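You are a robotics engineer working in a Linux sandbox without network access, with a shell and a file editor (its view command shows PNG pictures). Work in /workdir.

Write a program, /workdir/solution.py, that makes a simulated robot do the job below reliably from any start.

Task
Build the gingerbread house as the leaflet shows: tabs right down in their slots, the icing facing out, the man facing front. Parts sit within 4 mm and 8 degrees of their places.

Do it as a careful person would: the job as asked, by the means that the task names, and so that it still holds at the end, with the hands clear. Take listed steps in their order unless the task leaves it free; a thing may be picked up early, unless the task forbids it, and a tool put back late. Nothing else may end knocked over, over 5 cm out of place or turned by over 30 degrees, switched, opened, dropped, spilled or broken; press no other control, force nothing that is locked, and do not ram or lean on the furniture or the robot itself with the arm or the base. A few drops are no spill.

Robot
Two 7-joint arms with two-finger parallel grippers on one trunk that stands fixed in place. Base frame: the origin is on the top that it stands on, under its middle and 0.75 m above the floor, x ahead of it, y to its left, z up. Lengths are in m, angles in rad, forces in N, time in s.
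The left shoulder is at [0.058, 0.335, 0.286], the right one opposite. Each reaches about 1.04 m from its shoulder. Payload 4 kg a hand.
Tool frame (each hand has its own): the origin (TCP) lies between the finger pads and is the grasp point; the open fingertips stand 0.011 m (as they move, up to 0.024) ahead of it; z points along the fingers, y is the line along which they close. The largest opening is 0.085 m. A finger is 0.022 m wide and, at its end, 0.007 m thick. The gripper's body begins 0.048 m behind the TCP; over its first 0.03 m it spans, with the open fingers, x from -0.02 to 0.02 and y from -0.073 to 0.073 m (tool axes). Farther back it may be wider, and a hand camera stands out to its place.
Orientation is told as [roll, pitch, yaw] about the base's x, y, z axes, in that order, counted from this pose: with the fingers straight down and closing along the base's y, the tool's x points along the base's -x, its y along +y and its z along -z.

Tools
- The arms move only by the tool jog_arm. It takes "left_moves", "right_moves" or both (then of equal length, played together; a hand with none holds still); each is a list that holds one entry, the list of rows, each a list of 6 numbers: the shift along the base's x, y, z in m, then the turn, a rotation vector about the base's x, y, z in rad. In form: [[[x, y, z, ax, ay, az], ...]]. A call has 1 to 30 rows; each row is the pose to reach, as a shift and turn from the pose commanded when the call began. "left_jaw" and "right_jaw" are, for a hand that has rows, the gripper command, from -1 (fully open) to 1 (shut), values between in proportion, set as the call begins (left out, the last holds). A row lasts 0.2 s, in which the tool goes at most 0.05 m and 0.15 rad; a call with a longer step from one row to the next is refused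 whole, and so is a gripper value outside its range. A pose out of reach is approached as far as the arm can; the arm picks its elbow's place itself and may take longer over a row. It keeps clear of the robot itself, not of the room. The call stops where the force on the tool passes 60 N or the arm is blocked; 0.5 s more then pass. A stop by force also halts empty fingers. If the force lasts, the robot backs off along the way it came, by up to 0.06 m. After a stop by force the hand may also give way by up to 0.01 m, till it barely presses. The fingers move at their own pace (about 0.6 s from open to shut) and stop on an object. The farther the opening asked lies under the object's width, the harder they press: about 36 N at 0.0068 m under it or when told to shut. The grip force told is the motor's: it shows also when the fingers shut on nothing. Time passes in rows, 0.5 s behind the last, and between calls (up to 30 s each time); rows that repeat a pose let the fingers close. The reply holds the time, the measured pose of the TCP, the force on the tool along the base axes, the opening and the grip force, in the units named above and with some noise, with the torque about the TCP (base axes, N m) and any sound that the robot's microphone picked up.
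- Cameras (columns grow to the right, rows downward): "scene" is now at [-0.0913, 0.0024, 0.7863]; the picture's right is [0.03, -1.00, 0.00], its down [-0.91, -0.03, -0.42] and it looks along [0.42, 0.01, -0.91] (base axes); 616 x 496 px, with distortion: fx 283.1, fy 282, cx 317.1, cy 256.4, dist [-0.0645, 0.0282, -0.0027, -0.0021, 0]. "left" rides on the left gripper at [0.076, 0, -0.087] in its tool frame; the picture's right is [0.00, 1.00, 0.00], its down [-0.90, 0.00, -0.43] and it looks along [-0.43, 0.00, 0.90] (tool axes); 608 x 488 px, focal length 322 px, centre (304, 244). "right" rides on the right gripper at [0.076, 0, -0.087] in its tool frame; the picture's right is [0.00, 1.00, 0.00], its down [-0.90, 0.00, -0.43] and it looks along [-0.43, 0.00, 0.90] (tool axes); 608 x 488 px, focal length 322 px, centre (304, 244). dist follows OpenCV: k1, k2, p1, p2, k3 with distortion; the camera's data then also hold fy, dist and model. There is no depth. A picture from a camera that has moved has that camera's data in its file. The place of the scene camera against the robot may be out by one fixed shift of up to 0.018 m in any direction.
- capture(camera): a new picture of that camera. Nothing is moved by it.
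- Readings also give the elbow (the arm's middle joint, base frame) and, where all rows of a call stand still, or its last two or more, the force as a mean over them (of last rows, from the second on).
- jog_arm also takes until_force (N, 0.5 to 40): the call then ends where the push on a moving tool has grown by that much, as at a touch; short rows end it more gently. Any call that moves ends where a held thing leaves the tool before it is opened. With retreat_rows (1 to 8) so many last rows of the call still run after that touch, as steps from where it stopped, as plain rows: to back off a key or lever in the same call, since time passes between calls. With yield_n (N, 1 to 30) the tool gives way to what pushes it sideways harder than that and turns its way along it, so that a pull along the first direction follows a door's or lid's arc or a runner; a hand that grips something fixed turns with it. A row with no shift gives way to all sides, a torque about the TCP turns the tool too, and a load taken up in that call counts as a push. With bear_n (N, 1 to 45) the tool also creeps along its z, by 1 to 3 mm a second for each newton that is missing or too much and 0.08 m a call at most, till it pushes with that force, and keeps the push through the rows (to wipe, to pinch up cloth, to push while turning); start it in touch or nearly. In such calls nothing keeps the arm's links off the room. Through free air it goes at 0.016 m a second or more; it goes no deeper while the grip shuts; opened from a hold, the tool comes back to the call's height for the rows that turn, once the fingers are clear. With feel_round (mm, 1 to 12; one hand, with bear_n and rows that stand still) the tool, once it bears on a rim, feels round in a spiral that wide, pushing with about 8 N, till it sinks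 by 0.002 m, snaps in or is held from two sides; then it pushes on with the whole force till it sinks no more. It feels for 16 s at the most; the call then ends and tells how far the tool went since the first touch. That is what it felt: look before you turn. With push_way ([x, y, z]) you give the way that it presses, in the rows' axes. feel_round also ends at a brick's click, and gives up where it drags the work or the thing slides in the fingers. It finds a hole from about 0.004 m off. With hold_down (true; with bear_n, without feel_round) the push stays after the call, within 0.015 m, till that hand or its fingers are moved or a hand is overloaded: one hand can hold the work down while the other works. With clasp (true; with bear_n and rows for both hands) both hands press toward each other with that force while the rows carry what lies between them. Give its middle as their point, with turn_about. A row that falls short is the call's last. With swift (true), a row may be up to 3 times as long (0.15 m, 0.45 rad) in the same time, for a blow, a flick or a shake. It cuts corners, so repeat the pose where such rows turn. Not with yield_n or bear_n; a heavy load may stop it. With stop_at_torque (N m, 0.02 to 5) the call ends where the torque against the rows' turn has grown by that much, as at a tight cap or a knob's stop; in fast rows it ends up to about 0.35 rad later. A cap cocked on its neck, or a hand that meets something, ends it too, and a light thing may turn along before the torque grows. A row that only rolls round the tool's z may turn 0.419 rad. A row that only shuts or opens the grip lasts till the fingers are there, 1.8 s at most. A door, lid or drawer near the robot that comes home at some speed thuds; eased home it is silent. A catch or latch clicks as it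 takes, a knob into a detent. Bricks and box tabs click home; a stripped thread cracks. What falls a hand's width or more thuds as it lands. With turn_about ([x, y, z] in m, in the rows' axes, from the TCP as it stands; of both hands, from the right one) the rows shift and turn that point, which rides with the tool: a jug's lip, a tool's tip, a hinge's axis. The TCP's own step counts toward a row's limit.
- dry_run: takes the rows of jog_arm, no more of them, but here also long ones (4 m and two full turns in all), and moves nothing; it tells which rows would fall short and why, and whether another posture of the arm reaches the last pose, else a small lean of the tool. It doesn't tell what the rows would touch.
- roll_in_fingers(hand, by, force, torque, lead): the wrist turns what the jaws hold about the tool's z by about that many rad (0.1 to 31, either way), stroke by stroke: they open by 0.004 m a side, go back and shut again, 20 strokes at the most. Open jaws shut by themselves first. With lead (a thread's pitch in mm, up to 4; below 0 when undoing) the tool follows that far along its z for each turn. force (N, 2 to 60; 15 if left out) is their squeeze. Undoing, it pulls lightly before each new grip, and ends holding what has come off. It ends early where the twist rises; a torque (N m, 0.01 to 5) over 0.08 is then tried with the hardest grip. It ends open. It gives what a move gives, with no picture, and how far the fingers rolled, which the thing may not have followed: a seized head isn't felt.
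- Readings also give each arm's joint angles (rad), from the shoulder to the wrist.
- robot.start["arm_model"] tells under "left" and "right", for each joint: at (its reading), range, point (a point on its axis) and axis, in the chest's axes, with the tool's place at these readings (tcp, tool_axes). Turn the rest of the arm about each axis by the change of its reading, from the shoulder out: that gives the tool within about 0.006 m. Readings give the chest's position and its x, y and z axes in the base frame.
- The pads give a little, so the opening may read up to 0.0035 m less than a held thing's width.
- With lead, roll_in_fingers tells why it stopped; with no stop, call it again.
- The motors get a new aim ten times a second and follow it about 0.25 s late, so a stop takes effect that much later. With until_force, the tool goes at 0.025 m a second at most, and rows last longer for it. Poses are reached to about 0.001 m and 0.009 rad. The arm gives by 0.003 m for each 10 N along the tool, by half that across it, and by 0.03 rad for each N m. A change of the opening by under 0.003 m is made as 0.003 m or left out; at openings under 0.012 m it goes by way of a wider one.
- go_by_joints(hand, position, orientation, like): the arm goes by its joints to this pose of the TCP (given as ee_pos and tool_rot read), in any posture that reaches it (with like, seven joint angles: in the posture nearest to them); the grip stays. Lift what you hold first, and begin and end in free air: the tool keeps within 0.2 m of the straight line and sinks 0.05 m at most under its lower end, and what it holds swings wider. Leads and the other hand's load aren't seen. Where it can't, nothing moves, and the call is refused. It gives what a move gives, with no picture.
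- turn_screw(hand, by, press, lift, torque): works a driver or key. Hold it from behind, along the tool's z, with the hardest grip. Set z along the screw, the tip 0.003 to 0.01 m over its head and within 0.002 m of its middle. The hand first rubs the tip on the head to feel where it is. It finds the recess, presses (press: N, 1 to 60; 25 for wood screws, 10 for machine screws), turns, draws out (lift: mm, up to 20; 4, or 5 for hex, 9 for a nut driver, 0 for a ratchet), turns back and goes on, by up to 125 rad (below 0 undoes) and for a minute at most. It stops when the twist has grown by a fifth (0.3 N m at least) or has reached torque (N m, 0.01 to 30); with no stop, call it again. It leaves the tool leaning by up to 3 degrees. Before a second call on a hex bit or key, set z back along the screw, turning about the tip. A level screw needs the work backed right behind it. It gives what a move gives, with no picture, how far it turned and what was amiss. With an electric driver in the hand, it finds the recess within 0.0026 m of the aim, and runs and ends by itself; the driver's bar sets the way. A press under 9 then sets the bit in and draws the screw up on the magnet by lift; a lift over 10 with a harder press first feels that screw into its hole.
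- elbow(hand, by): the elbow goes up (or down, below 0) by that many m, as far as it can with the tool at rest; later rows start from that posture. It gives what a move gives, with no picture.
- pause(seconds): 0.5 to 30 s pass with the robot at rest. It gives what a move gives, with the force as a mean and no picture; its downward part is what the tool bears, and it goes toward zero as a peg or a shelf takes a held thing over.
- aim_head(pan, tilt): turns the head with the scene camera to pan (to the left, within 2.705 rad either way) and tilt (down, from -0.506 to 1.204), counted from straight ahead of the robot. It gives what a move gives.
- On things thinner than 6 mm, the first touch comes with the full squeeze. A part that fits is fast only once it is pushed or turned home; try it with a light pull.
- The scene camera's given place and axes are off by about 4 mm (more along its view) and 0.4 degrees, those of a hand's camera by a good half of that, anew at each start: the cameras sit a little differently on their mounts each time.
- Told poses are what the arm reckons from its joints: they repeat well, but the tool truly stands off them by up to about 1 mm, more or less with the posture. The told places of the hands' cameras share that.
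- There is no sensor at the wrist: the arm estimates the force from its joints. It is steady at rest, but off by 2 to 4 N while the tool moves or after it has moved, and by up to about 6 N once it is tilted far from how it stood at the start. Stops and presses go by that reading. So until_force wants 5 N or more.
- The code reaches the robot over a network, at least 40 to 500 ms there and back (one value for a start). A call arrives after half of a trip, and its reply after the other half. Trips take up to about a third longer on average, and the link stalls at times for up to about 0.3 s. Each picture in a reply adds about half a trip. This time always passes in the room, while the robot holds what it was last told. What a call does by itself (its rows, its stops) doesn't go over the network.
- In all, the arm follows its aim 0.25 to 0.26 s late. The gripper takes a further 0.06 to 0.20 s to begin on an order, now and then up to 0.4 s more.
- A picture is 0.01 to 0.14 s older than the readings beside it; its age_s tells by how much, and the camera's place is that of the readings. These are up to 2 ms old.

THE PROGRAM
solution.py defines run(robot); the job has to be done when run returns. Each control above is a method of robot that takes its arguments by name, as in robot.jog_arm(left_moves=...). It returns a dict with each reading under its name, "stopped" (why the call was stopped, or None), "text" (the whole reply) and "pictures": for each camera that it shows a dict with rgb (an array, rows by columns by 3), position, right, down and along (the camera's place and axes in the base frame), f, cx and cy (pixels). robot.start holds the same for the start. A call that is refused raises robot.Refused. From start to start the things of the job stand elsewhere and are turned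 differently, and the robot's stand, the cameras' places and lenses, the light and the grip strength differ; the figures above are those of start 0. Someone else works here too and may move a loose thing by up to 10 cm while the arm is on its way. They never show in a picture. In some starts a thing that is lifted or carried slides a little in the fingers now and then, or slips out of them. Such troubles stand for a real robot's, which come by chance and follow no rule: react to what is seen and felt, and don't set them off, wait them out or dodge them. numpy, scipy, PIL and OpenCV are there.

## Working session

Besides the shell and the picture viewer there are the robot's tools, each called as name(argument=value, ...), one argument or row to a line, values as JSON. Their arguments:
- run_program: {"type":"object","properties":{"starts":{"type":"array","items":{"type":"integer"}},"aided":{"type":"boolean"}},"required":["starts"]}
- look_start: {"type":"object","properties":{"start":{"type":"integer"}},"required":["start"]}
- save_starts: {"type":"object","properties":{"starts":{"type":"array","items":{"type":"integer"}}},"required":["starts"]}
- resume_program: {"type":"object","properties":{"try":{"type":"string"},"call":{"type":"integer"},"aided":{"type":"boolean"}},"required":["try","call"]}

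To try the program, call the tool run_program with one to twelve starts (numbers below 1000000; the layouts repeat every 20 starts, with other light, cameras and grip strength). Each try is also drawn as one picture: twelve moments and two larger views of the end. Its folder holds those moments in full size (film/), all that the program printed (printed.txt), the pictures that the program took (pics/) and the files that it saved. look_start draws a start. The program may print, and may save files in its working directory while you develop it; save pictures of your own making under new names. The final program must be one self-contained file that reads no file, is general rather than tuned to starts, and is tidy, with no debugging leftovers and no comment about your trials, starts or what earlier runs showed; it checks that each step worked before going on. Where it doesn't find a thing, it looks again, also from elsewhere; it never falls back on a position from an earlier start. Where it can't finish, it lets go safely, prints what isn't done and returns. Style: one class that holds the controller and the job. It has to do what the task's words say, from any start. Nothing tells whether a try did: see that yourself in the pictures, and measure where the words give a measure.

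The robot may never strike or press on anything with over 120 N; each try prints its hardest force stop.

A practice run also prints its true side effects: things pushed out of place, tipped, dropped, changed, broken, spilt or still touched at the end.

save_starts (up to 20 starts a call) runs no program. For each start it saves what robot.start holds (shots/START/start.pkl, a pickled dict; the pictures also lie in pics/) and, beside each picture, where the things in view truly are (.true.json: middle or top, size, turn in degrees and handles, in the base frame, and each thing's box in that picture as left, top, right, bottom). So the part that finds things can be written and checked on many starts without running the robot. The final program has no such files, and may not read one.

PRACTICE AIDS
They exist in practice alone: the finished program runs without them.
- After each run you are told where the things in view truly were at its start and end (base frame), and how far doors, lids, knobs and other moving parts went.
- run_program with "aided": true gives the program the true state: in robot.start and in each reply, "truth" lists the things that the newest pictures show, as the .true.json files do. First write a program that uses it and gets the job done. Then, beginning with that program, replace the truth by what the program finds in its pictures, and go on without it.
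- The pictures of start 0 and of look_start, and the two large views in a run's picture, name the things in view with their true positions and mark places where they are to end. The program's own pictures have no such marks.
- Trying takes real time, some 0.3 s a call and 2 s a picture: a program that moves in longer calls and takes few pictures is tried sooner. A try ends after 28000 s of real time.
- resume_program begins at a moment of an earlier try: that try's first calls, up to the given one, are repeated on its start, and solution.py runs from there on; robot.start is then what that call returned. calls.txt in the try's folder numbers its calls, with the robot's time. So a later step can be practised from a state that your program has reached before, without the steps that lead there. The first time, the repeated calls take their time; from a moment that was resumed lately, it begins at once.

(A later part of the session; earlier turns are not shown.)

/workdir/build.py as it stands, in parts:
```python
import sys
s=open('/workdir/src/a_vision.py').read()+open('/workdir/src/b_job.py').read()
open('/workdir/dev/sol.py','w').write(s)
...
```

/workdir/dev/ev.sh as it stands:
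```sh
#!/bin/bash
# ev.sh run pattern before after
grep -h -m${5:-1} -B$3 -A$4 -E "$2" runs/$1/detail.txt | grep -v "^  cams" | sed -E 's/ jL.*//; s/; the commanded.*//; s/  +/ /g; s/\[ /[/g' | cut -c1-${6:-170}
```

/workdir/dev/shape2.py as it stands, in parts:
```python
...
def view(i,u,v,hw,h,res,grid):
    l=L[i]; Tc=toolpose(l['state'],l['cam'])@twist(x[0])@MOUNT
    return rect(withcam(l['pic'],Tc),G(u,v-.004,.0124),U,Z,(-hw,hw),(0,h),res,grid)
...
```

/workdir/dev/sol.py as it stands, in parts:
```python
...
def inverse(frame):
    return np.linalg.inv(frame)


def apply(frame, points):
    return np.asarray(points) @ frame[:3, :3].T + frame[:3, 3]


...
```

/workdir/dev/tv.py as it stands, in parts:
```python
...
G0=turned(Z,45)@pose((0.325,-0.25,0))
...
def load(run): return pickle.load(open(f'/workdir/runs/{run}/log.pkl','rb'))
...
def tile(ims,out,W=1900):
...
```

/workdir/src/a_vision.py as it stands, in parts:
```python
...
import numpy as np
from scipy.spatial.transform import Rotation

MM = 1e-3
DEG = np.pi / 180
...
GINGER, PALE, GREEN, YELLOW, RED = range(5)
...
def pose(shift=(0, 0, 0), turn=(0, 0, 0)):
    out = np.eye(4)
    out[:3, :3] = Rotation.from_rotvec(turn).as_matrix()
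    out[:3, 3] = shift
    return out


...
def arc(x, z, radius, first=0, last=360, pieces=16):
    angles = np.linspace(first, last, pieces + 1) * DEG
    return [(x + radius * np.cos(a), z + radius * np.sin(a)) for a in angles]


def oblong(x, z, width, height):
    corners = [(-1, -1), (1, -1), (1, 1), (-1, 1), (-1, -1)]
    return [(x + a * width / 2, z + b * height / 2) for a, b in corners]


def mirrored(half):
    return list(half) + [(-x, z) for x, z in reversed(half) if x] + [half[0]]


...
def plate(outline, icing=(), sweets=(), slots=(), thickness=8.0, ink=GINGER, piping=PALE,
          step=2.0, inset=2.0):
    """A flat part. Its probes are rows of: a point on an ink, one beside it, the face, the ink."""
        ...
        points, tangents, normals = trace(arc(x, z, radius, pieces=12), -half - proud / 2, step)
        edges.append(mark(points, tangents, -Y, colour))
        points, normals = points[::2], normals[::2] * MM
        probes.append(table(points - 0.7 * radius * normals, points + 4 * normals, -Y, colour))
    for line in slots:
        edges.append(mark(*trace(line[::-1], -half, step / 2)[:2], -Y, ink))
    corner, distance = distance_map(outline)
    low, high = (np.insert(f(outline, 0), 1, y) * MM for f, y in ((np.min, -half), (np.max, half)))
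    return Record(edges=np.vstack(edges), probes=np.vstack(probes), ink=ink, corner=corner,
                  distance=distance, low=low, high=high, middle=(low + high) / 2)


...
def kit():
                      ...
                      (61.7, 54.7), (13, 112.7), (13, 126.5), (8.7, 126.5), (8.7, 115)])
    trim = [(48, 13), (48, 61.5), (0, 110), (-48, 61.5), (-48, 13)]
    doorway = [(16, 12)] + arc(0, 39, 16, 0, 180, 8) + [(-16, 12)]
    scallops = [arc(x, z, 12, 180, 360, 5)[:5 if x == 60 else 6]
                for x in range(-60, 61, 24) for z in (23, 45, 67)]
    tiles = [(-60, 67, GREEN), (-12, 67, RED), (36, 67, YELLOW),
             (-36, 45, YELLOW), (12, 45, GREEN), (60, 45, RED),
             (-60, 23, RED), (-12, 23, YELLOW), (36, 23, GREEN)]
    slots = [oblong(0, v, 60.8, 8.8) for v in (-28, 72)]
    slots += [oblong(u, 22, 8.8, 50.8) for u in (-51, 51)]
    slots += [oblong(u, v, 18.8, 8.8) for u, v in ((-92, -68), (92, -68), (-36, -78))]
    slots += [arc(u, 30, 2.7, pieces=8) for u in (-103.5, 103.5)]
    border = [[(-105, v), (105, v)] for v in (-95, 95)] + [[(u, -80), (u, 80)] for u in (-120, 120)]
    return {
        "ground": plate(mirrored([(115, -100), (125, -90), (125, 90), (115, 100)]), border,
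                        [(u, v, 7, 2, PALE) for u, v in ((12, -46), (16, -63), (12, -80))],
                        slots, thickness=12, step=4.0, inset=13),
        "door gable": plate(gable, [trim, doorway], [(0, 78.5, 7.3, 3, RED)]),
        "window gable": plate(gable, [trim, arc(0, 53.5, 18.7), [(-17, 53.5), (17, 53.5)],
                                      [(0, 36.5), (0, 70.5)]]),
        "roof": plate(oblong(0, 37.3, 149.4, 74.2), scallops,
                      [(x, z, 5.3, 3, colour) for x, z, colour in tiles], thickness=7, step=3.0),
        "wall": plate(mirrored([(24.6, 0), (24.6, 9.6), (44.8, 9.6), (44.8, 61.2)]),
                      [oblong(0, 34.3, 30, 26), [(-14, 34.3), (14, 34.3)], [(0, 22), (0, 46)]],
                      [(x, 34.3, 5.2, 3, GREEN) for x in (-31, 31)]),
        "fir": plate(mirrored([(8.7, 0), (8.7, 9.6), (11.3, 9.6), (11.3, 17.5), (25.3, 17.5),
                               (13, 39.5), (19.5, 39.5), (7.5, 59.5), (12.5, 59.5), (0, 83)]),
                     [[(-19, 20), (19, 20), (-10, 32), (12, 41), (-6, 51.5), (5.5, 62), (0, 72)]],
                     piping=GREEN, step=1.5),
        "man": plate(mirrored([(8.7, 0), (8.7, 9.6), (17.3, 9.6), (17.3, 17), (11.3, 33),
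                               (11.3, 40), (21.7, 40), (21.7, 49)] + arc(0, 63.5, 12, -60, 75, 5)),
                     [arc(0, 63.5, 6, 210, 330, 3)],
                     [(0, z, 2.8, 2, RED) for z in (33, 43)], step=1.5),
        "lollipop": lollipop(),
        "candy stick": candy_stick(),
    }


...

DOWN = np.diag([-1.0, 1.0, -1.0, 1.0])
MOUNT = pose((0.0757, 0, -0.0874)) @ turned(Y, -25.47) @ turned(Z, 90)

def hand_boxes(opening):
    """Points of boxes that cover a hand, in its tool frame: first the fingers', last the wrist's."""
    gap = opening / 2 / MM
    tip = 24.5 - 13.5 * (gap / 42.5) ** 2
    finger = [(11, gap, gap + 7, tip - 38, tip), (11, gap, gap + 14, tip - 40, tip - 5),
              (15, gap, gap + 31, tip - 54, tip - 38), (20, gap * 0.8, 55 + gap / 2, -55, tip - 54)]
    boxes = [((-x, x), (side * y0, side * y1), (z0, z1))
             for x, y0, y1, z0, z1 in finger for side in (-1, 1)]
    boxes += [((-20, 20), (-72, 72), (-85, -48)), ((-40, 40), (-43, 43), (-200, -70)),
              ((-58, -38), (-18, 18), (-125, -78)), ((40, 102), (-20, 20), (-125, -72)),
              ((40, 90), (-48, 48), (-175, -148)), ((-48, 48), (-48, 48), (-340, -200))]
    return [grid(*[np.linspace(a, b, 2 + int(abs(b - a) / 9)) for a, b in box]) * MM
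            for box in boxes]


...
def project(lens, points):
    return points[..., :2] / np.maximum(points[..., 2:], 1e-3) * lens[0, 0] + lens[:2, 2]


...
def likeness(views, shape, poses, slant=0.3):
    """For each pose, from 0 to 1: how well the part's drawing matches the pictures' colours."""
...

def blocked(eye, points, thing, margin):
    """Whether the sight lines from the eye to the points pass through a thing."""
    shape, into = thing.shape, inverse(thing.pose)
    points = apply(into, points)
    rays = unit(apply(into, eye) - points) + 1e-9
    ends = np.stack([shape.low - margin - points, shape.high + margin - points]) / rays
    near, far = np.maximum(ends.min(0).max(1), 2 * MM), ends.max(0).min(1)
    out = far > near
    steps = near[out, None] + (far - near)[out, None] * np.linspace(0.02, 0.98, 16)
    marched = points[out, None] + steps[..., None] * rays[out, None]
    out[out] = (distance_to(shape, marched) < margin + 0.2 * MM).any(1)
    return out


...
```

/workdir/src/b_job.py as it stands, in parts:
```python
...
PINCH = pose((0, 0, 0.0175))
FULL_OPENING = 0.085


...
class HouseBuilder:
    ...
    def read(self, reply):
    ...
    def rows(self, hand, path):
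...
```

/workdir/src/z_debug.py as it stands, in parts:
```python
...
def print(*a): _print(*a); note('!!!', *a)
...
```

```bash
cd /workdir && for r in runs/015_*; do echo $r; grep -h EXPL $r/detail.txt | cut -c1-130; done; grep -h EXPG runs/015_*/detail.txt | grep -v air | awk '{print $(NF-2), $(NF-1), $NF}' | sort | awk '{a[$1]=a[$1]" "$3} END{for(k in a) print k, a[k]}' | sort; ls runs/014_start101 runs/014_start101/film
```

```text
runs/015_start101
EXPL A [1.1 5.4] sq 4.8 -> [-0.82 -5.07] (6, 45.0)
EXPL Cy [-0.82 -5.07] sq 0 -> [ 0.47 -4.98] (6, 45.0)
EXPL B [ 0.47 -4.98] sq 5.1 -> [ 0.66 -5.07] (6, 45.0)
EXPL A [ 0.66 -5.07] sq 4.5 -> [ 4.15 -1.47] (5, 45.0)
EXPL Cx [ 4.15 -1.47] sq 0 -> [ 0.67 -5.26] (6, 45.0)
EXPL A [ 0.67 -5.26] sq 10.5 -> [1.06 4.93] (6, 45.0)
EXPL Cy [1.06 4.93] sq 0 -> [1.55 4.05] (5, 45.0)
EXPL B [1.55 4.05] sq 14.5 -> [3.95 0.27] (5, 45.0)
EXPL A [3.95 0.27] sq 2.0 -> [-0.9  -4.97] (6, 45.0)
EXPL Cy [-0.9  -4.97] sq 0 -> [-0.11 -4.98] (6, 45.0)
EXPL A [-0.11 -4.98] sq 10.9 -> [1.3  4.85] (6, 45.0)
EXPL Cy [1.3  4.85] sq 0 -> [3.8  2.41] (5, 45.0)
EXPL B [3.8  2.41] sq 14.3 -> [ 4.05 -1.59] (5, 45.0)
EXPL A [ 4.05 -1.59] sq 3.0 -> [-1.16 -1.57] (2, 45.0) [-1.12 -1.58] (2, 45.0)
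EXPL Cx [ 4.14 -2.55] sq 0 -> [ 1.87 -4.85] (6, 43.0)
EXPL A [ 1.87 -4.85] sq 5.2 -> [ 4.26 -1.42] (5, 45.0)
EXPL Cx [ 4.26 -1.42] sq 0 -> [ 3.51 -3.42] (6, 45.0)
EXPL B [ 3.51 -3.42] sq 1.0 -> [-5.04  1.48] (5, 45.0)
EXPL A [-5.04  1.48] sq 2.0 -> [-1.31 -0.36] (1, 45.0) [-1.32 -0.36] (1, 45.0)
EXPL Cy [ 0.96 -5.88] sq 0 -> [4.16 0.31] (5, 45.0)
EXPL A [4.16 0.31] sq 0.6 -> [4.33 0.02] (5, 45.0)
EXPL Cx [4.33 0.02] sq 0 -> [ 3.76 -0.3 ] (5, 45.0)
EXPL B [ 3.76 -0.3 ] sq 0.6 -> [4.33 2.7 ] (6, 45.0)
EXPL A [4.33 2.7 ] sq 1.8 -> [-1.04  0.74] (0, 45.0) [-0.98  0.68] (0, 45.0)
runs/015_start106
EXPL A [ 4.28 -2.29] sq 1.8 -> [4.24 1.  ] (5, 45.0)
EXPL Cx [4.24 1.  ] sq 0 -> [0.93 5.38] (6, 45.0)
EXPL B [0.93 5.38] sq 11.2 -> [ 0.95 -5.3 ] (6, 45.0)
EXPL A [ 0.95 -5.3 ] sq 0.4 -> [3.47 2.07] (5, 45.0)
EXPL Cx [3.47 2.07] sq 0 -> [0.08 6.27] (8, 44.0)
EXPL A [0.08 6.27] sq 4.2 -> [-5.06  2.66] (6, 44.0)
EXPL Cx [-5.06  2.66] sq 0 -> [-1.04  7.12] (8, 45.0)
EXPL B [-1.04  7.12] sq 9.2 -> [-0.65 -6.59] (8, 46.0)
EXPL A [-0.65 -6.59] sq 5.2 -> [-4.69  4.6 ] (7, 45.0)
EXPL Cy [-4.69  4.6 ] sq 0 -> [-5.36 -0.88] (5, 45.0)
EXPL A [-5.36 -0.88] sq 1.8 -> [ 4.29 -1.92] (6, 44.0)
EXPL Cx [ 4.29 -1.92] sq 0 -> [-1.17 -7.01] (8, 45.0)
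EXPL B [-1.17 -7.01] sq 9.4 -> [-1.93  6.02] (8, 45.0)
EXPL A [-1.93  6.02] sq 5.3 -> [-1.02 -0.16] (1, 45.0) [-1.02 -0.16] (1, 45.0)
EXPL Cy [0.45 7.13] sq 0 -> [0.67 6.51] (8, 45.0)
EXPL A [0.67 6.51] sq 4.3 -> [-0.9  1.8] (2, 45.0) [-0.8   1.68] (2, 45.0)
EXPL Cy [1.54 6.56] sq 0 -> [4.17 0.16] (5, 45.0)
EXPL B [4.17 0.16] sq 0.1 -> [4.16 0.24] (5, 45.0)
EXPL A [4.16 0.24] sq 0.1 -> [ 4.28 -0.07] (5, 45.0)
EXPL Cx [ 4.28 -0.07] sq 0 -> [-1.89 -2.23] (2, 45.0) [-1.98 -1.18] (2, 45.0)
EXPL A [-2.46  3.27] sq 0.0 -> [-5.33 -1.53] (5, 45.0)
EXPL Cx [-5.33 -1.53] sq 0 -> [-1.12 -7.12] (8, 45.0)
EXPL B [-1.12 -7.12] sq 4.7 -> [0.03 0.72] (0, 45.0) [0.   0.08] (0, 45.0)
EXPL A [-5.22 -3.93] sq 0.0 -> [-5.25  0.15] (5, 45.0)
runs/015_start112
EXPL A [ 4.01 -2.06] sq 4.2 -> [-1.81 -0.56] (1, 45.0) [-1.78 -0.58] (1, 45.0)
EXPL Cx [-5.45 -0.51] sq 0 -> [-0.18 -5.47] (6, 45.0)
EXPL B [-0.18 -5.47] sq 5.2 -> [-1.86  4.75] (6, 44.0)
EXPL A [-1.86  4.75] sq 3.8 -> [-0.68 -4.79] (5, 45.0)
EXPL Cy [-0.68 -4.79] sq 0 -> [-0.58  0.22] (0, 45.0) [-0.57  0.21] (0, 45.0)
EXPL A [-5.17 -2.74] sq 2.2 -> [1.69 1.83] (3, 45.0) [1.62 1.85] (3, 45.0)
EXPL Cx [ 4.21 -2.42] sq 0 -> [-0.07 -5.61] (6, 44.0)
EXPL B [-0.07 -5.61] sq 4.2 -> [ 3.9  -3.02] (6, 45.0)
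EXPL A [ 3.9  -3.02] sq 2.1 -> [4.35 1.63] (6, 45.0)
EXPL Cx [4.35 1.63] sq 0 -> [-0.06  5.13] (6, 45.0)
EXPL A [-0.06  5.13] sq 5.0 -> [2.18 1.25] (3, 45.0) [2.07 1.26] (3, 45.0)
EXPL Cy [-2.34  5.37] sq 0 -> [-5.33  0.13] (5, 45.0)
EXPL B [-5.33  0.13] sq 0.1 -> [-5.37 -0.38] (5, 45.0)
EXPL A [-5.37 -0.38] sq 0.1 -> [-5.4  -0.41] (5, 45.0)
EXPL Cx [-5.4  -0.41] sq 0 -> [-1.34 -2.5 ] (3, 45.0) [-1.35 -2.51] (3, 45.0)
EXPL A [-5.35 -0.41] sq 2.2 -> [ 0.87 -1.3 ] (2, 45.0) [ 0.87 -1.31] (2, 45.0)
EXPL Cx [ 4.09 -1.6 ] sq 0 -> [ 0.35 -5.47] (6, 45.0)
EXPL B [ 0.35 -5.47] sq 4.5 -> [ 4.27 -2.35] (6, 45.0)
EXPL A [ 4.27 -2.35] sq 2.4 -> [-0.62 -0.12] (0, 45.0) [-0.68 -0.11] (0, 45.0)
EXPL Cx [3.75 0.92] sq 0 -> [-0.45  9.44] (10, 45.0)
EXPL A [-0.45  9.44] sq 3.9 -> [-0.54 -8.47] (10, 45.0)
EXPL Cy [-0.54 -8.47] sq 0 -> [-0.27 -8.39] (10, 45.0)
EXPL B [-0.27 -8.39] sq 8.2 -> [-0.61  7.92] (10, 44.0)
EXPL A [-0.61  7.92] sq 10.4 -> [-2.33  1.84] (4, 45.0) [-2.34  1.88] (4, 45.0)
runs/015_start116
EXPL A [-2.55  1.68] sq 1.0 -> [3.52 3.15] (5, 45.0)
EXPL Cy [3.52 3.15] sq 0 -> [ 4.27 -1.52] (5, 45.0)
EXPL B [ 4.27 -1.52] sq 0.8 -> [-0.18  0.04] (1, 45.0) [-0.2   0.04] (1, 45.0)
EXPL A [3.4  3.27] sq 1.4 -> [ 4.13 -2.01] (6, 44.0)
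EXPL Cx [ 4.13 -2.01] sq 0 -> [-0.07 -5.63] (6, 45.0)
EXPL A [-0.07 -5.63] sq 3.1 -> [ 4.14 -1.05] (5, 45.0)
EXPL Cx [ 4.14 -1.05] sq 0 -> [ 0.43 -5.42] (6, 45.0)
5.4  7.6/4.8
5.7  6.0/26.2 7.5/10.1 7.5/6.4 7.5/6.4 7.5/6.9 7.5/7.2 7.5/8.7 7.6/4.3 7.6/5.4 7.6/5.4 7.6/5.1 7.6/6.6 7.6/9.3
6.0  6.4/26.7 6.4/27.6 7.5/24.8 7.6/5.2 7.6/4.7
6.2  6.8/28.5 7.2/24.6 7.6/15.9
6.85  8.0/0.9 8.1/1.3
6.9  7.1/24.8
6.98  6.8/24.4 7.2/21.6 7.5/22.0 7.5/4.1 7.5/5.2 7.6/14.4 7.6/14.2 7.6/3.0 7.6/3.1 7.6/3.9 7.6/4.0 7.6/5.0 7.6/5.7 8.0/0.9 8.0/1.2 8.0/1.9 8.0/1.9 8.0/2.3 8.1/1.4 8.1/1.2 8.1/0.6 8.1/1.9 8.1/2.1
7.05  7.6/3.5 8.0/2.5 8.1/1.7 8.1/2.9
7.13  7.5/5.1 7.6/3.2 8.0/0.0 8.0/0.4 8.0/0.3 8.0/0.6 8.0/0.7 8.0/0.8 8.0/0.9 8.0/1.4 8.0/1.7 8.1/0.0 8.1/0.1 8.1/0.3 8.1/0.8 8.1/0.9 8.1/1.6 8.1/2.6 8.1/3.8
7.3  8.0/0.1 8.0/1.0 8.1/0.4 8.1/2.4
runs/014_start101:
calls.txt
detail.txt
film
film.png
fits.pkl
log.pkl
pics
printed.txt
solution.py

runs/014_start101/film:
00_0s.png
01_20s.png
02_63s.png
03_84s.png
04_114s.png
05_140s.png
06_177s.png
07_212s.png
08_275s.png
09_322s.png
10_407s.png
11_454s.png
```

```bash
cd /workdir && ls runs/014_start101/*.png; grep -h -E "GRIP|INSPECT|TRUTH|!!!" runs/014_start101/detail.txt | sed -E "s/\{'left': ([0-9.]+), 'right': [0-9.]+\}/\1/" | cut -c1-140
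```

```text
runs/014_start101/film.png
GRIP window gable 1 0.0081 1.3
INSPECT window gable 0.4 0.3 m 0.64/294
  TRUTH window gable [-0.62  0.35 -0.69] -135.0 0 [0.016, 0.144]
GRIP door gable 1 0.0081 0.7
INSPECT door gable 0.7 0.5 m 0.72/495
  TRUTH door gable [-0.28  0.1  -0.72] 45.0 0 [0.016, 0.144]
GRIP wall 1 0.0081 0.9
INSPECT wall 1.0 1.2 m 0.76/207
  TRUTH gingerbread wall [-2.35  0.29 -1.05] -45.0 0 [0.016, 0.078]
GRIP wall 3 0.0075 5.5
INSPECT wall 1.3 1.3 m 0.71/175
  TRUTH gingerbread wall [ 1.31  0.12 -1.06] 135.0 0 [0.016, 0.078]
GRIP roof 1 0.0068 6.8
INSPECT roof 1.4 0.3 m 0.72/423
  TRUTH gingerbread roof [ 1.29 -0.72  1.  ] 135.0 40 [0.072, 0.136]
GRIP roof 1 0.0068 6.6
INSPECT roof 1.8 0.2 m 0.75/584
  TRUTH gingerbread roof [-2.46 -0.35  1.01] -45.0 40 [0.072, 0.136]
GRIP candy stick 1 0.0156 8.0
INSPECT candy stick 0.8 0.3 m 0.38/193
  TRUTH candy stick [-1.22  0.14 -0.47] 135.0 39 [0.129, 0.151]
GRIP lollipop 1 0.0096 4.1
INSPECT lollipop 3.4 6.1 m 0.70/138
  TRUTH lollipop [-4.28  2.11 -1.37] 45.0 6 [0.014, 0.09]
!!! lollipop: 3.4 mm and 6 degrees out of place
GRIP lollipop 1 0.0096 2.6
INSPECT lollipop 5.1 2.6 m 0.46/85
  TRUTH lollipop [-0.01 -2.53 -1.37] 45.0 6 [0.014, 0.089]
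!!! lollipop: 5.1 mm and 3 degrees out of place
GRIP lollipop 1 0.0104 3.7
!!! lollipop: a move through free air did not arrive
INSPECT lollipop 3.4 6.1 m 0.64/126
  TRUTH lollipop [-3.61  1.24 -1.38] 45.0 6 [0.014, 0.09]
GRIP lollipop 1 0.01 1.3
INSPECT lollipop 3.2 4.9 m 0.80/123
  TRUTH lollipop [-3.11  1.31 -1.37] 45.0 6 [0.014, 0.09]
!!! lollipop: 3.2 mm and 5 degrees out of place
GRIP lollipop 1 0.01 1.1
INSPECT lollipop 3.4 5.7 m 0.83/164
  TRUTH lollipop [ 2.18  3.5  -1.38] 45.0 6 [0.014, 0.09]
!!! lollipop: 3.4 mm and 6 degrees out of place
GRIP lollipop 1 0.0096 2.9
INSPECT lollipop 0.5 0.8 m 0.77/137
  TRUTH lollipop [-0.44  0.79 -1.39] 45.0 0 [0.015, 0.089]
GRIP man 1 0.0428 3.3
INSPECT man 1.1 1.5 m 0.45/72
  TRUTH gingerbread man [-0.67 -1.62 -1.07] 45.0 0 [0.016, 0.092]
GRIP fir 1 0.0081 1.5
INSPECT fir 0.9 1.1 m 0.57/277
  TRUTH gingerbread fir [-0.91  0.71 -1.01] 45.0 0 [0.016, 0.1]
GRIP fir 1 0.0081 1.3
INSPECT fir 1.3 2.2 m 0.59/254
  TRUTH gingerbread fir [-0.84 -0.47 -1.01] -135.0 0 [0.016, 0.1]
```

View /workdir/runs/014_start101/film.png

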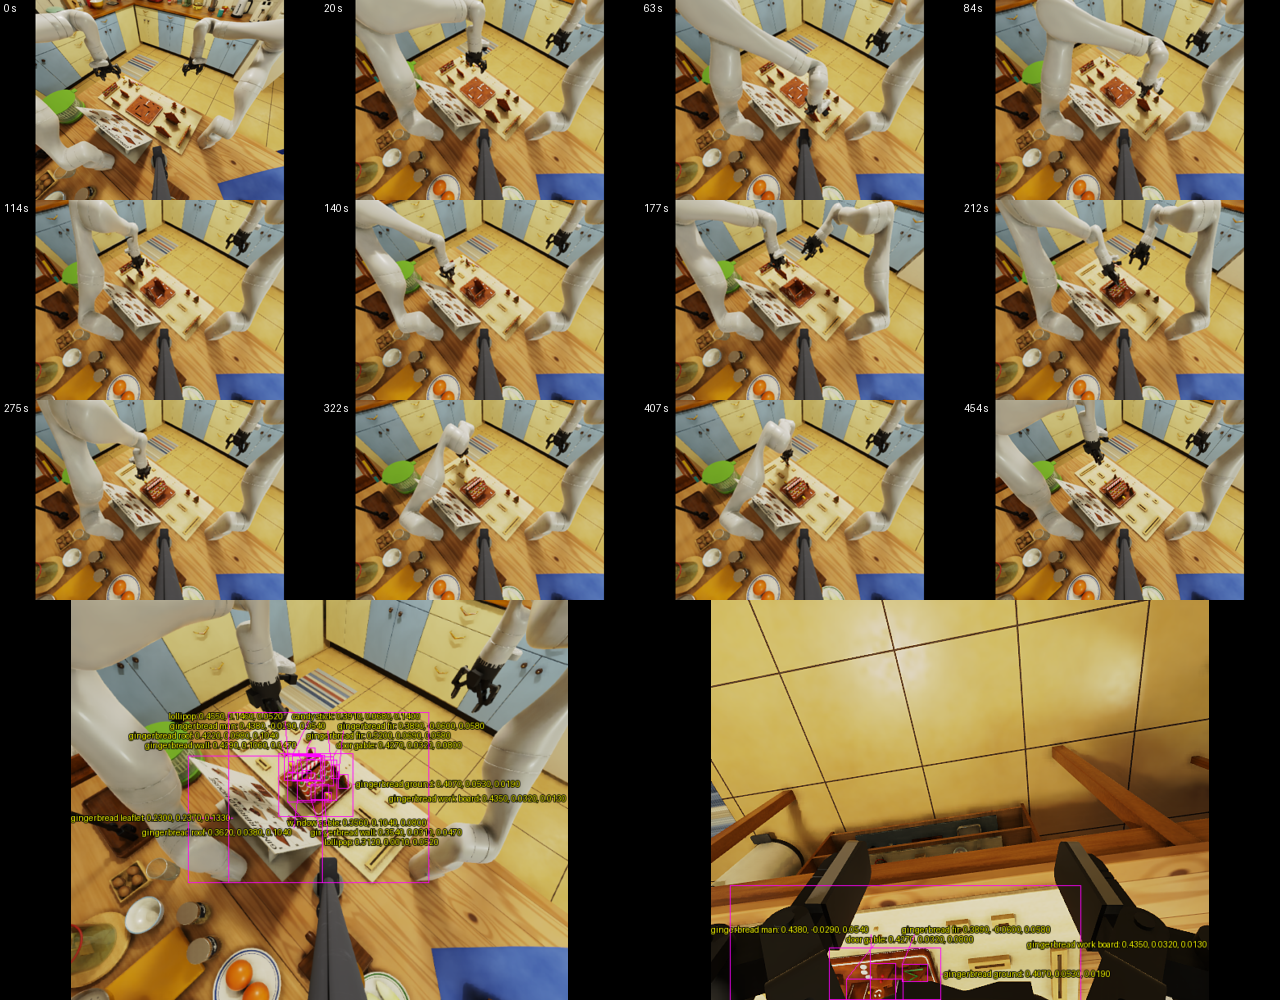

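```bash
cd /workdir && grep -l "not in the hand" runs/01[1-4]*/detail.txt; grep -c "left the tool" runs/01[1-4]*/detail.txt | grep -v ":0"; for r in 014_start127 014_start116; do echo == $r; dev/ev.sh $r "left the tool" 4 6; done; cat runs/014_start127/printed.txt | head -20
```

```text
runs/012_start113/detail.txt
runs/012_start120/detail.txt
runs/014_start106/detail.txt
runs/014_start110/detail.txt
runs/014_start112/detail.txt
runs/014_start114/detail.txt
runs/014_start116/detail.txt
runs/014_start127/detail.txt
runs/012_start113/detail.txt:1
runs/013_start113/detail.txt:1
runs/014_start101/detail.txt:1
runs/014_start106/detail.txt:1
runs/014_start112/detail.txt:1
runs/014_start114/detail.txt:1
runs/014_start119/detail.txt:1
== 014_start127
== 014_start116
wall: it is not in the hand
wall: it does not stay where it was seen
wall: it does not stay where it was seen
wall: it does not stay where it was seen
wall: it does not stay where it was seen
Not done: wall
calls 145 t 233.4 site [441.9   88.61  26.34  -0.     0.    44.91]
```

```bash
cd /workdir && cat > dev/last.py <<'EOF'
"""last.py run name -> truth history of things with that name (changes only)"""
import sys,pickle; sys.path.insert(0,'/workdir/dev')
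from tv import *
L=load(sys.argv[1]); seen=set()
for i,l in enumerate(L):
    for t in l['truth'] or []:
        if sys.argv[2] in t['name']:
            c=apply(inverse(G0),t['centre'])*1000; key=(t['name'],)+tuple(np.round(c/6))
            if key not in seen:
                seen.add(key); print(i,l['call'],l['tag'],l['cam'],t['name'],np.round(c),t.get('yaw'),t.get('tilt'),t.get('foot_top_z'))
EOF
python3 dev/last.py 014_start127 roof; python3 dev/last.py 014_start116 roof; python3 dev/last.py 014_start112 " man";python3 dev/last.py 014_start114 " man"
```

```text
0 3  scene gingerbread roof [-329.   24.   50.] 135.0 0 [0.012, 0.088]
0 3  scene gingerbread roof [413.  25.  50.] -45.0 0 [0.012, 0.088]
0 3  scene gingerbread roof [-379.   25.   50.] 135.0 0 [0.012, 0.088]
0 3  scene gingerbread roof [364.  25.  50.] -45.0 0 [0.012, 0.088]
48 110 roof left gingerbread roof [-150.    5.   29.] 104.0 88 [0.019, 0.038]
56 141 roof left gingerbread roof [198.  20. 136.] 45.0 2 [0.095, 0.177]
58 144 roof left gingerbread roof [ 45.  43. 125.] 131.0 35 [0.085, 0.166]
60 148 roof left gingerbread roof [181.  21. 134.] 45.0 7 [0.087, 0.181]
64 154 roof left gingerbread roof [ 43.  45. 104.] 134.0 40 [0.072, 0.137]
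0 3  scene gingerbread man [-195. -152.   50.] 45.0 0 [0.012, 0.088]
118 270 man left gingerbread man [-36. -79.  71.] 45.0 1 [0.033, 0.11]
120 273 man left gingerbread man [-36. -84.  64.] 45.0 2 [0.026, 0.102]
122 277 man left gingerbread man [-36. -83.  75.] 45.0 9 [0.037, 0.114]
123 278 man right gingerbread man [-36. -83.  76.] 45.0 9 [0.037, 0.114]
128 287 man left gingerbread man [-36. -80.  54.] 46.0 1 [0.015, 0.092]
136 301 man left gingerbread man [-36. -84.  62.] 46.0 17 [0.024, 0.1]
138 304 man left gingerbread man [ -35. -113.   27.] 46.0 97 [0.017, 0.037]
0 3  scene gingerbread man [-195. -152.   50.] 45.0 0 [0.012, 0.088]
99 229 man left gingerbread man [-37. -80.  71.] 45.0 1 [0.033, 0.11]
101 232 man left gingerbread man [-36. -89.  64.] 44.0 5 [0.025, 0.102]
103 235 man left gingerbread man [ -37. -126.   25.] 44.0 97 [0.015, 0.035]
```

```bash
cd /workdir && python3 dev/last.py 014_start116 wall; python3 dev/last.py 012_start113 "" | awk '$2>20' | tail -20;  python3 dev/last.py 012_start120 "" | awk '$2>20' | tail; dev/ev.sh 014_start127 "not in the hand" 12 1;  dev/ev.sh 014_start116 "not in the hand" 10 1; tail -3 runs/012_start113/printed.txt runs/012_start120/printed.txt
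```

```text
0 3  scene gingerbread wall [230. -17.  43.] 45.0 0 [0.012, 0.075]
0 3  scene gingerbread wall [230.  88.  43.] 45.0 0 [0.012, 0.075]
30 72 wall left gingerbread wall [-160.   19.  131.] 45.0 1 [0.099, 0.163]
32 75 wall left gingerbread wall [-52.  22.  65.] -45.0 0 [0.034, 0.097]
34 78 wall left gingerbread wall [-53.  22.  47.] -45.0 0 [0.016, 0.078]
39 91 wall left gingerbread wall [160.  19. 131.] 45.0 1 [0.099, 0.163]
41 94 wall left gingerbread wall [52. 20. 65.] 134.0 0 [0.034, 0.097]
43 97 wall left gingerbread wall [53. 22. 47.] 135.0 0 [0.016, 0.078]
11 23 window gable left coffee mill crank [-418.  390.   85.] None None None
12 28 window gable left window gable [ 2. 71. 97.] -135.0 1 [0.032, 0.162]
14 31 window gable left window gable [ 0. 72. 80.] -135.0 0 [0.015, 0.144]
19 44 door gable left door gable [  1. -29.  97.] 45.0 0 [0.033, 0.161]
21 47 door gable left door gable [  0. -30.  80.] 45.0 0 [0.015, 0.144]
26 60 wall left gingerbread wall [-160.   20.  131.] 45.0 0 [0.099, 0.162]
28 64 wall left gingerbread wall [-153.  -10.   24.] 4.0 96 [0.009, 0.038]
19 44 door gable left door gable [ -0. -29.  96.] 45.0 0 [0.032, 0.16]
21 47 door gable left door gable [ -0. -29.  80.] 45.0 1 [0.015, 0.144]
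26 62 wall left gingerbread wall [-160.   20.  131.] 45.0 1 [0.1, 0.163]
28 65 wall left gingerbread wall [-51.  22.  65.] -45.0 0 [0.033, 0.096]
30 68 wall left gingerbread wall [-52.  22.  47.] -45.0 0 [0.015, 0.078]
34 76 wall left spinner lid [490. 353. 156.] None None None
35 81 wall left gingerbread wall [160.  21. 131.] 45.0 0 [0.099, 0.162]
37 84 wall left gingerbread wall [53. 22. 65.] 135.0 0 [0.034, 0.097]
39 87 wall left gingerbread wall [53. 22. 47.] 135.0 0 [0.016, 0.079]
43 95 roof left grounds glass [-495.  388.   46.] 45.0 0 [0.02, 0.072]
 fit 63 [34] wall m 0.67/97 moved [0.44 -0.15 -0.04 -0.36 0.05 -0.34] at [229.72 90.49 -12.5 0.45 0.53 0.23]
plan wall [0. 0. 68.5 0. 0. 0. ] gaps [35. 12.94]
75 145.3 jog 8 U [230.6 89.8 56.2] F [-1.9, -1.3, 0.5] w 0.018 0.0 
76 146.5 jog 2 [230.4 89.7 56.3] F [-1.9, -1.4, 0.6] w 0.008 0.5 
GRIP wall 1 {'left': 0.008, 'right': 0.0852} 0.5
77 147.8 jog 3 [230.2 90. 76.6] F [-0.7, -1.1, 0.3] w 0.008 0.0 
78 151.4 jog 11 [159.3 22.1 143.8] F [-0.8, 0.2, 0.5] w 0.008 0.0 
 fit 65 [35, 36] wall m 0.01/4 moved [-1.46 -0.03 -2.34 -0.01 0.98 -0.01] at [157.91 21.76 72.75 -0.03 1.1 0.06]
 fit 66 [35, 36] wall m 0.02/6 moved [-4.75 0. -1.74 -0. 1.82 -0.02] at [154.63 21.78 73.35 -0.02 1.94 0.05]
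 fit 67 [35, 36] wall m 0.03/7 moved [1.05 -0.03 -0.96 -0.02 -0.74 0.01] at [180.25 21.78 71.55 -0.02 -20.62 0.07]
 fit 68 [35, 36] wall m 0.03/9 moved [-2.01 -0.04 -1.72 -0.02 1.26 -0. ] at [177.63 21.77 69.8 -0.02 -18.62 0.06]
!!! wall: it is not in the hand
81 157.6 jog 20 [0.1 -100.5 199.8] F [-1.2, -0.1, 0.4] w 0.0852 0.1 
56 126.5 jog 8 U [230.1 -14.3 55.4] F [1.6, -0.2, 0.0] w 0.0181 0.0 
57 127.8 jog 2 [230.1 -14.2 55.6] F [1.5, -0.1, -0.2] w 0.008 0.5 
GRIP wall 1 {'left': 0.008, 'right': 0.0851} 0.5
58 129.2 jog 3 [230.3 -13.9 76. ] F [1.8, 0.6, -0.9] w 0.008 0.0 
59 133.3 jog 16 [-160.2 22.3 143. ] F [1.7, -0.9, 0.1] w 0.008 0.1 
 fit 51 [26, 27] wall m 0.07/22 moved [-0.07 0.03 -0.32 0.02 0.15 -0.01] at [-159.95 22.16 74.64 0.13 0.19 -0.03]
 fit 52 [26, 27] wall m 0.07/22 moved [-3.14 0.03 -0.11 0.02 0.43 0. ] at [-163.01 22.16 74.85 0.13 0.47 -0.02]
 fit 53 [26, 27] wall m 0.07/23 moved [0.06 -0.01 -0.98 -0.01 0.18 0. ] at [-149.99 22.12 70.03 0.1 -1.78 -0.02]
 fit 54 [26, 27] wall m 0.06/21 moved [-0.19 -0.02 -1.09 -0.01 0.35 0. ] at [-150.24 22.12 69.92 0.1 -1.6 -0.02]
!!! wall: it is not in the hand
62 139.0 jog 19 [0.2 -100.6 200. ] F [0.9, 0.6, 0.0] w 0.0851 0.0 tail: option used in invalid context -- 3
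```

```bash
cd /workdir && cat > dev/pics.py <<'EOF'
"""pics.py out.png scale run:index ..."""
import sys; sys.path.insert(0,'/workdir/dev')
from tv import *
ims=[];C={}
for a in sys.argv[3:]:
    r,i=a.split(':'); L=C.setdefault(r,None) or load(r); C[r]=L
    im=L[int(i)]['pic']['rgb'][::-1,::-1,::-1]; s=float(sys.argv[2]); ims.append(cv2.resize(im,None,fx=s,fy=s,interpolation=cv2.INTER_AREA if s<1 else cv2.INTER_CUBIC))
tile(ims,sys.argv[1],1850)
EOF
python3 dev/pics.py /tmp/a.png 1 014_start127:48 014_start127:50 014_start114:105 014_start112:140 012_start113:28 012_start113:30
```

```text
Traceback (most recent call last):
  File "/workdir/dev/pics.py", line 7, in <module>
    im=L[int(i)]['pic']['rgb'][::-1,::-1,::-1]; s=float(sys.argv[2]); ims.append(cv2.resize(im,None,fx=s,fy=s,interpolation=cv2.INTER_AREA if s<1 else cv2.INTER_CUBIC))
       ~^^^^^^^^
IndexError: list index out of range
```

View /tmp/a.png

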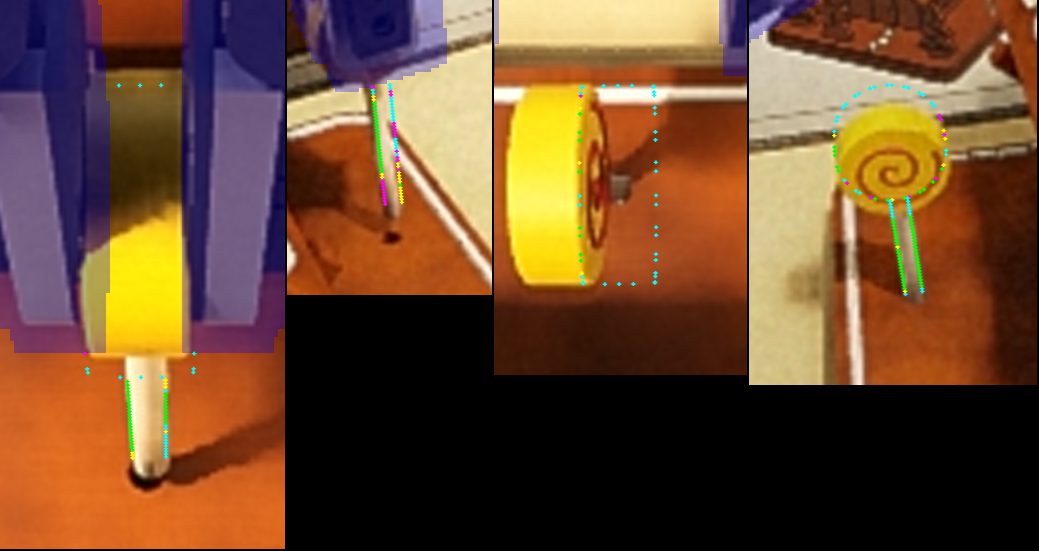

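```bash
cd /workdir && python3 dev/pics.py /tmp/a.png 1 014_start127:48 014_start127:50 014_start114:103 014_start112:138 012_start113:28 012_start113:29
```

```text
(no output)
```

View /tmp/a.png

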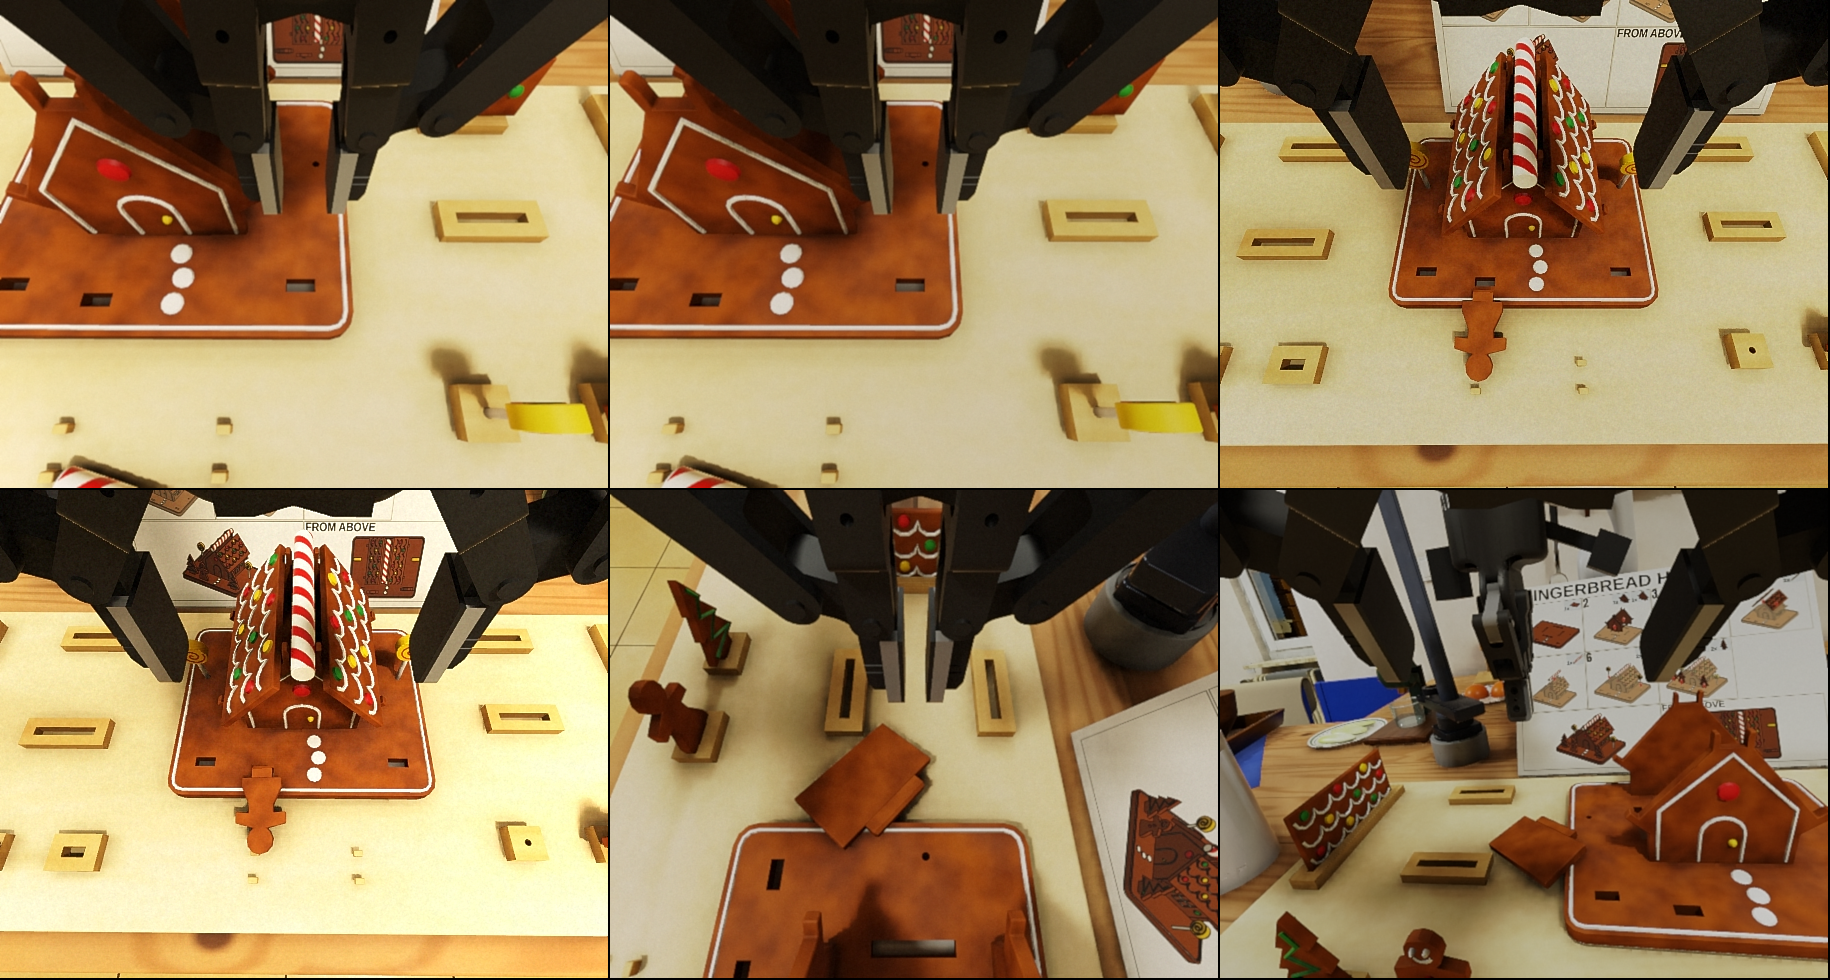

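```bash
cd /workdir && cp src/a_vision.py dev/a_vision_015.py && cp src/b_job.py dev/b_job_015.py && python3 - <<'EOF'
p='src/a_vision.py'; s=open(p).read()
def rep(a,b):
    global s
    assert s.count(a)==1,(s.count(a),a); s=s.replace(a,b)
rep("from scipy.spatial.transform import Rotation","from scipy.spatial import cKDTree\nfrom scipy.spatial.transform import Rotation")
rep("""    return Record(edges=np.vstack(edges), probes=np.vstack(probes), ink=ink, corner=corner,
                  distance=distance, low=low, high=high, middle=(low + high) / 2)
""","""    return Record(edges=np.vstack(edges), probes=np.vstack(probes), ink=ink, outline=outline * MM,
                  corner=corner, distance=distance, low=low, high=high, middle=(low + high) / 2)


def iced_on_both_faces(shape):
    half_turn = (-1, -1, 1)
    edges, probes = (rows[rows[:, -1] != shape.ink] for rows in (shape.edges, shape.probes))
    shape.edges = np.vstack([shape.edges, edges * (half_turn * 4 + (1, 1, 1))])
    shape.probes = np.vstack([shape.probes, probes * (half_turn * 3 + (1,))])
    return shape
""")
rep("for u in (-103.5, 103.5)]","for u in (-103, 103)]")
rep("""        "fir": plate(mirrored([(8.7, 0), (8.7, 9.6), (11.3, 9.6), (11.3, 17.5), (25.3, 17.5),
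                               (13, 39.5), (19.5, 39.5), (7.5, 59.5), (12.5, 59.5), (0, 83)]),
                     [[(-19, 20), (19, 20), (-10, 32), (12, 41), (-6, 51.5), (5.5, 62), (0, 72)]],
                     piping=GREEN, step=1.5),
        "man": plate(mirrored([(8.7, 0), (8.7, 9.6), (17.3, 9.6), (17.3, 17), (11.3, 33),
                               (11.3, 40), (21.7, 40), (21.7, 49)] + arc(0, 63.5, 12, -60, 75, 5)),
""","""        "fir": iced_on_both_faces(plate(fir, [garland], piping=GREEN, step=1.5)),
        "man": plate(mirrored([(8.7, 0), (8.7, 9.6), (17, 9.6), (17, 17), (10.7, 33),
                               (10.7, 40), (21.5, 40), (21.5, 49)] + arc(0, 63.5, 11.3, -60, 75, 5)),
""")
rep("""    slots = [oblong(0, v""","""    fir = mirrored([(8.7, 0), (8.7, 9.6), (11.3, 9.6), (11.3, 17.5), (25.3, 17.5), (13, 39.5),
                    (19.5, 39.5), (7.5, 59.5), (12.5, 59.5), (0, 83)])
    garland = [(-19, 20), (19, 20), (-10, 32), (12, 41), (-6, 51.5), (5.5, 62), (0, 72)]
    slots = [oblong(0, v""")
rep("""def hand_boxes(opening):
    \"\"\"Points of boxes that cover a hand, in its tool frame: first the fingers', last the wrist's.\"\"\"
    gap = opening / 2 / MM
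    tip = 24.5 - 13.5 * (gap / 42.5) ** 2
""","""def fingertip(opening):
    \"\"\"How far the fingertips stand ahead of the TCP.\"\"\"
    return 0.0245 - 0.0135 * (opening / FULL_OPENING) ** 2


def hand_boxes(opening):
    \"\"\"Points of boxes that cover a hand, in its tool frame: first the fingers', last the wrist's.\"\"\"
    gap, tip = opening / 2 / MM, fingertip(opening) / MM
""")
rep("DOWN = np.diag","FULL_OPENING = 0.085\nDOWN = np.diag")
rep("""def blocked(eye""","""def climb(views, shape, poses, size):
    \"\"\"Improves each pose's likeness by ever smaller trial moves. Returns poses and scores, best first.\"\"\"
    dice, middle = np.random.default_rng(0), pose(shape.middle)
    for scale in size * 0.87 ** np.arange(16):
        steps = dice.normal(size=(100, 2, 3)) * scale * [[1], [2 * DEG / MM]]
        steps *= dice.random(steps.shape) < 0.6
        tries = poses[:, None] @ ([np.eye(4)] + [middle @ pose(*step) @ inverse(middle) for step in steps])
        scores = likeness(views, shape, tries.reshape(-1, 4, 4), slant=0).reshape(len(poses), -1)
        poses, scores = tries[np.arange(len(poses)), scores.argmax(1)], scores.max(1)
    return poses[np.argsort(-scores)], np.sort(scores)[::-1]


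def unexplained(view, things):
    \"\"\"The view without the colours that the known things account for.\"\"\"
    inks = view.inks.copy()
    for thing in things:
        covered = np.zeros(view.clear.shape, np.uint8)
        for y in np.linspace(thing.shape.low[1], thing.shape.high[1], 5):
            points = apply(inverse(view.camera) @ thing.pose, np.insert(thing.shape.outline, 1, y, axis=1))
            cv2.fillPoly(covered, [project(view.lens, points).round().astype(np.int32)], 1)
        covered = cv2.dilate(covered, np.ones((5, 5)))
        inks[GINGER if thing.name in ("ground", "holder") else slice(None)] *= 1 - covered
    return Record(**{**vars(view), "inks": inks})


def blocked(eye""")
open(p,'w').write(s)
EOF
grep -h -A4 -E " w 0.00[5-7][0-9]* (1[5-9]|2[0-9])\.[0-9] " runs/01[234]*/detail.txt | grep -E "^[0-9]+ |^--" | sed -E 's/ jL.*//; s/\[[^]]*\]//g' | cut -c1-90 | head -70
```

```text
58 119.7 jog 3   F  w 0.0076 18.6 
59 124.3 jog 16   F  w 0.0076 18.5 
--
25 68.7 jog 2   F  w 0.0071 17.9 
26 70.0 jog 1   F  w 0.0116 0.1 
27 71.4 jog 2   F  w 0.008 0.1 
28 72.6 jog 1   F  w 0.012 0.2 
29 74.0 jog 2   F  w 0.008 0.1 
--
71 152.6 jog 6 U  F  w 0.0076 17.7 
74 155.0 jog 1   F  w 0.0216 0.0 
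--
76 152.5 jog 2   F  w 0.0067 23.7 
77 153.7 jog 1   F  w 0.012 0.1 
78 155.0 jog 2   F  w 0.0079 0.0 
79 156.0 jog 1   F  w 0.012 0.0 
80 157.3 jog 2   F  w 0.0072 3.3 
--
25 66.1 jog 2   F  w 0.0076 16.7 
26 67.2 jog 1   F  w 0.012 0.1 
27 68.6 jog 2   F  w 0.0081 0.1 
28 70.1 jog 1   F  w 0.012 0.1 
29 71.5 jog 2   F  w 0.0081 2.9 
--
45 103.5 jog 2   F  w 0.0076 16.6 
46 104.8 jog 1   F  w 0.012 0.1 
47 106.2 jog 2   F  w 0.0081 0.1 
48 107.6 jog 1   F  w 0.012 0.0 
49 109.4 jog 2   F  w 0.0081 3.2 
--
84 169.5 jog 2   F  w 0.0076 16.5 
85 170.7 jog 1   F  w 0.0115 0.0 
86 172.0 jog 2   F  w 0.0081 0.6 
87 173.4 jog 3   F  w 0.0081 0.9 
--
57 124.5 jog 2   F  w 0.0067 22.0 
58 125.6 jog 1   F  w 0.012 0.1 
59 127.0 jog 2   F  w 0.0073 2.7 
60 128.3 jog 3   F  w 0.0073 2.6 
--
178 324.0 jog 2   F  w 0.0072 26.2 
179 326.3 pau 0   F  w 0.0072 25.4 
180 327.5 jog 1   F  w 0.0183 0.1 
181 329.1 jog 4   F  w 0.0183 0.1 
--
194 355.8 jog 2   F  w 0.0072 26.0 
195 358.1 pau 0   F  w 0.0072 26.6 
196 359.3 jog 1   F  w 0.0177 0.0 
197 360.9 jog 2   F  w 0.0072 27.8 
198 363.2 pau 0   F  w 0.0072 28.4 
199 364.4 jog 1   F  w 0.0183 0.1 
200 366.2 jog 5   F  w 0.0183 0.1 
--
79 175.3 jog 3   F  w 0.0076 17.1 
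80 179.1 jog 11   F  w 0.0076 16.8 
--
83 185.5 jog 17   F  w 0.0076 16.6 
86 189.0 jog 7 U  F  w 0.0076 16.5 
89 191.6 jog 1   F  w 0.0216 0.0 
```

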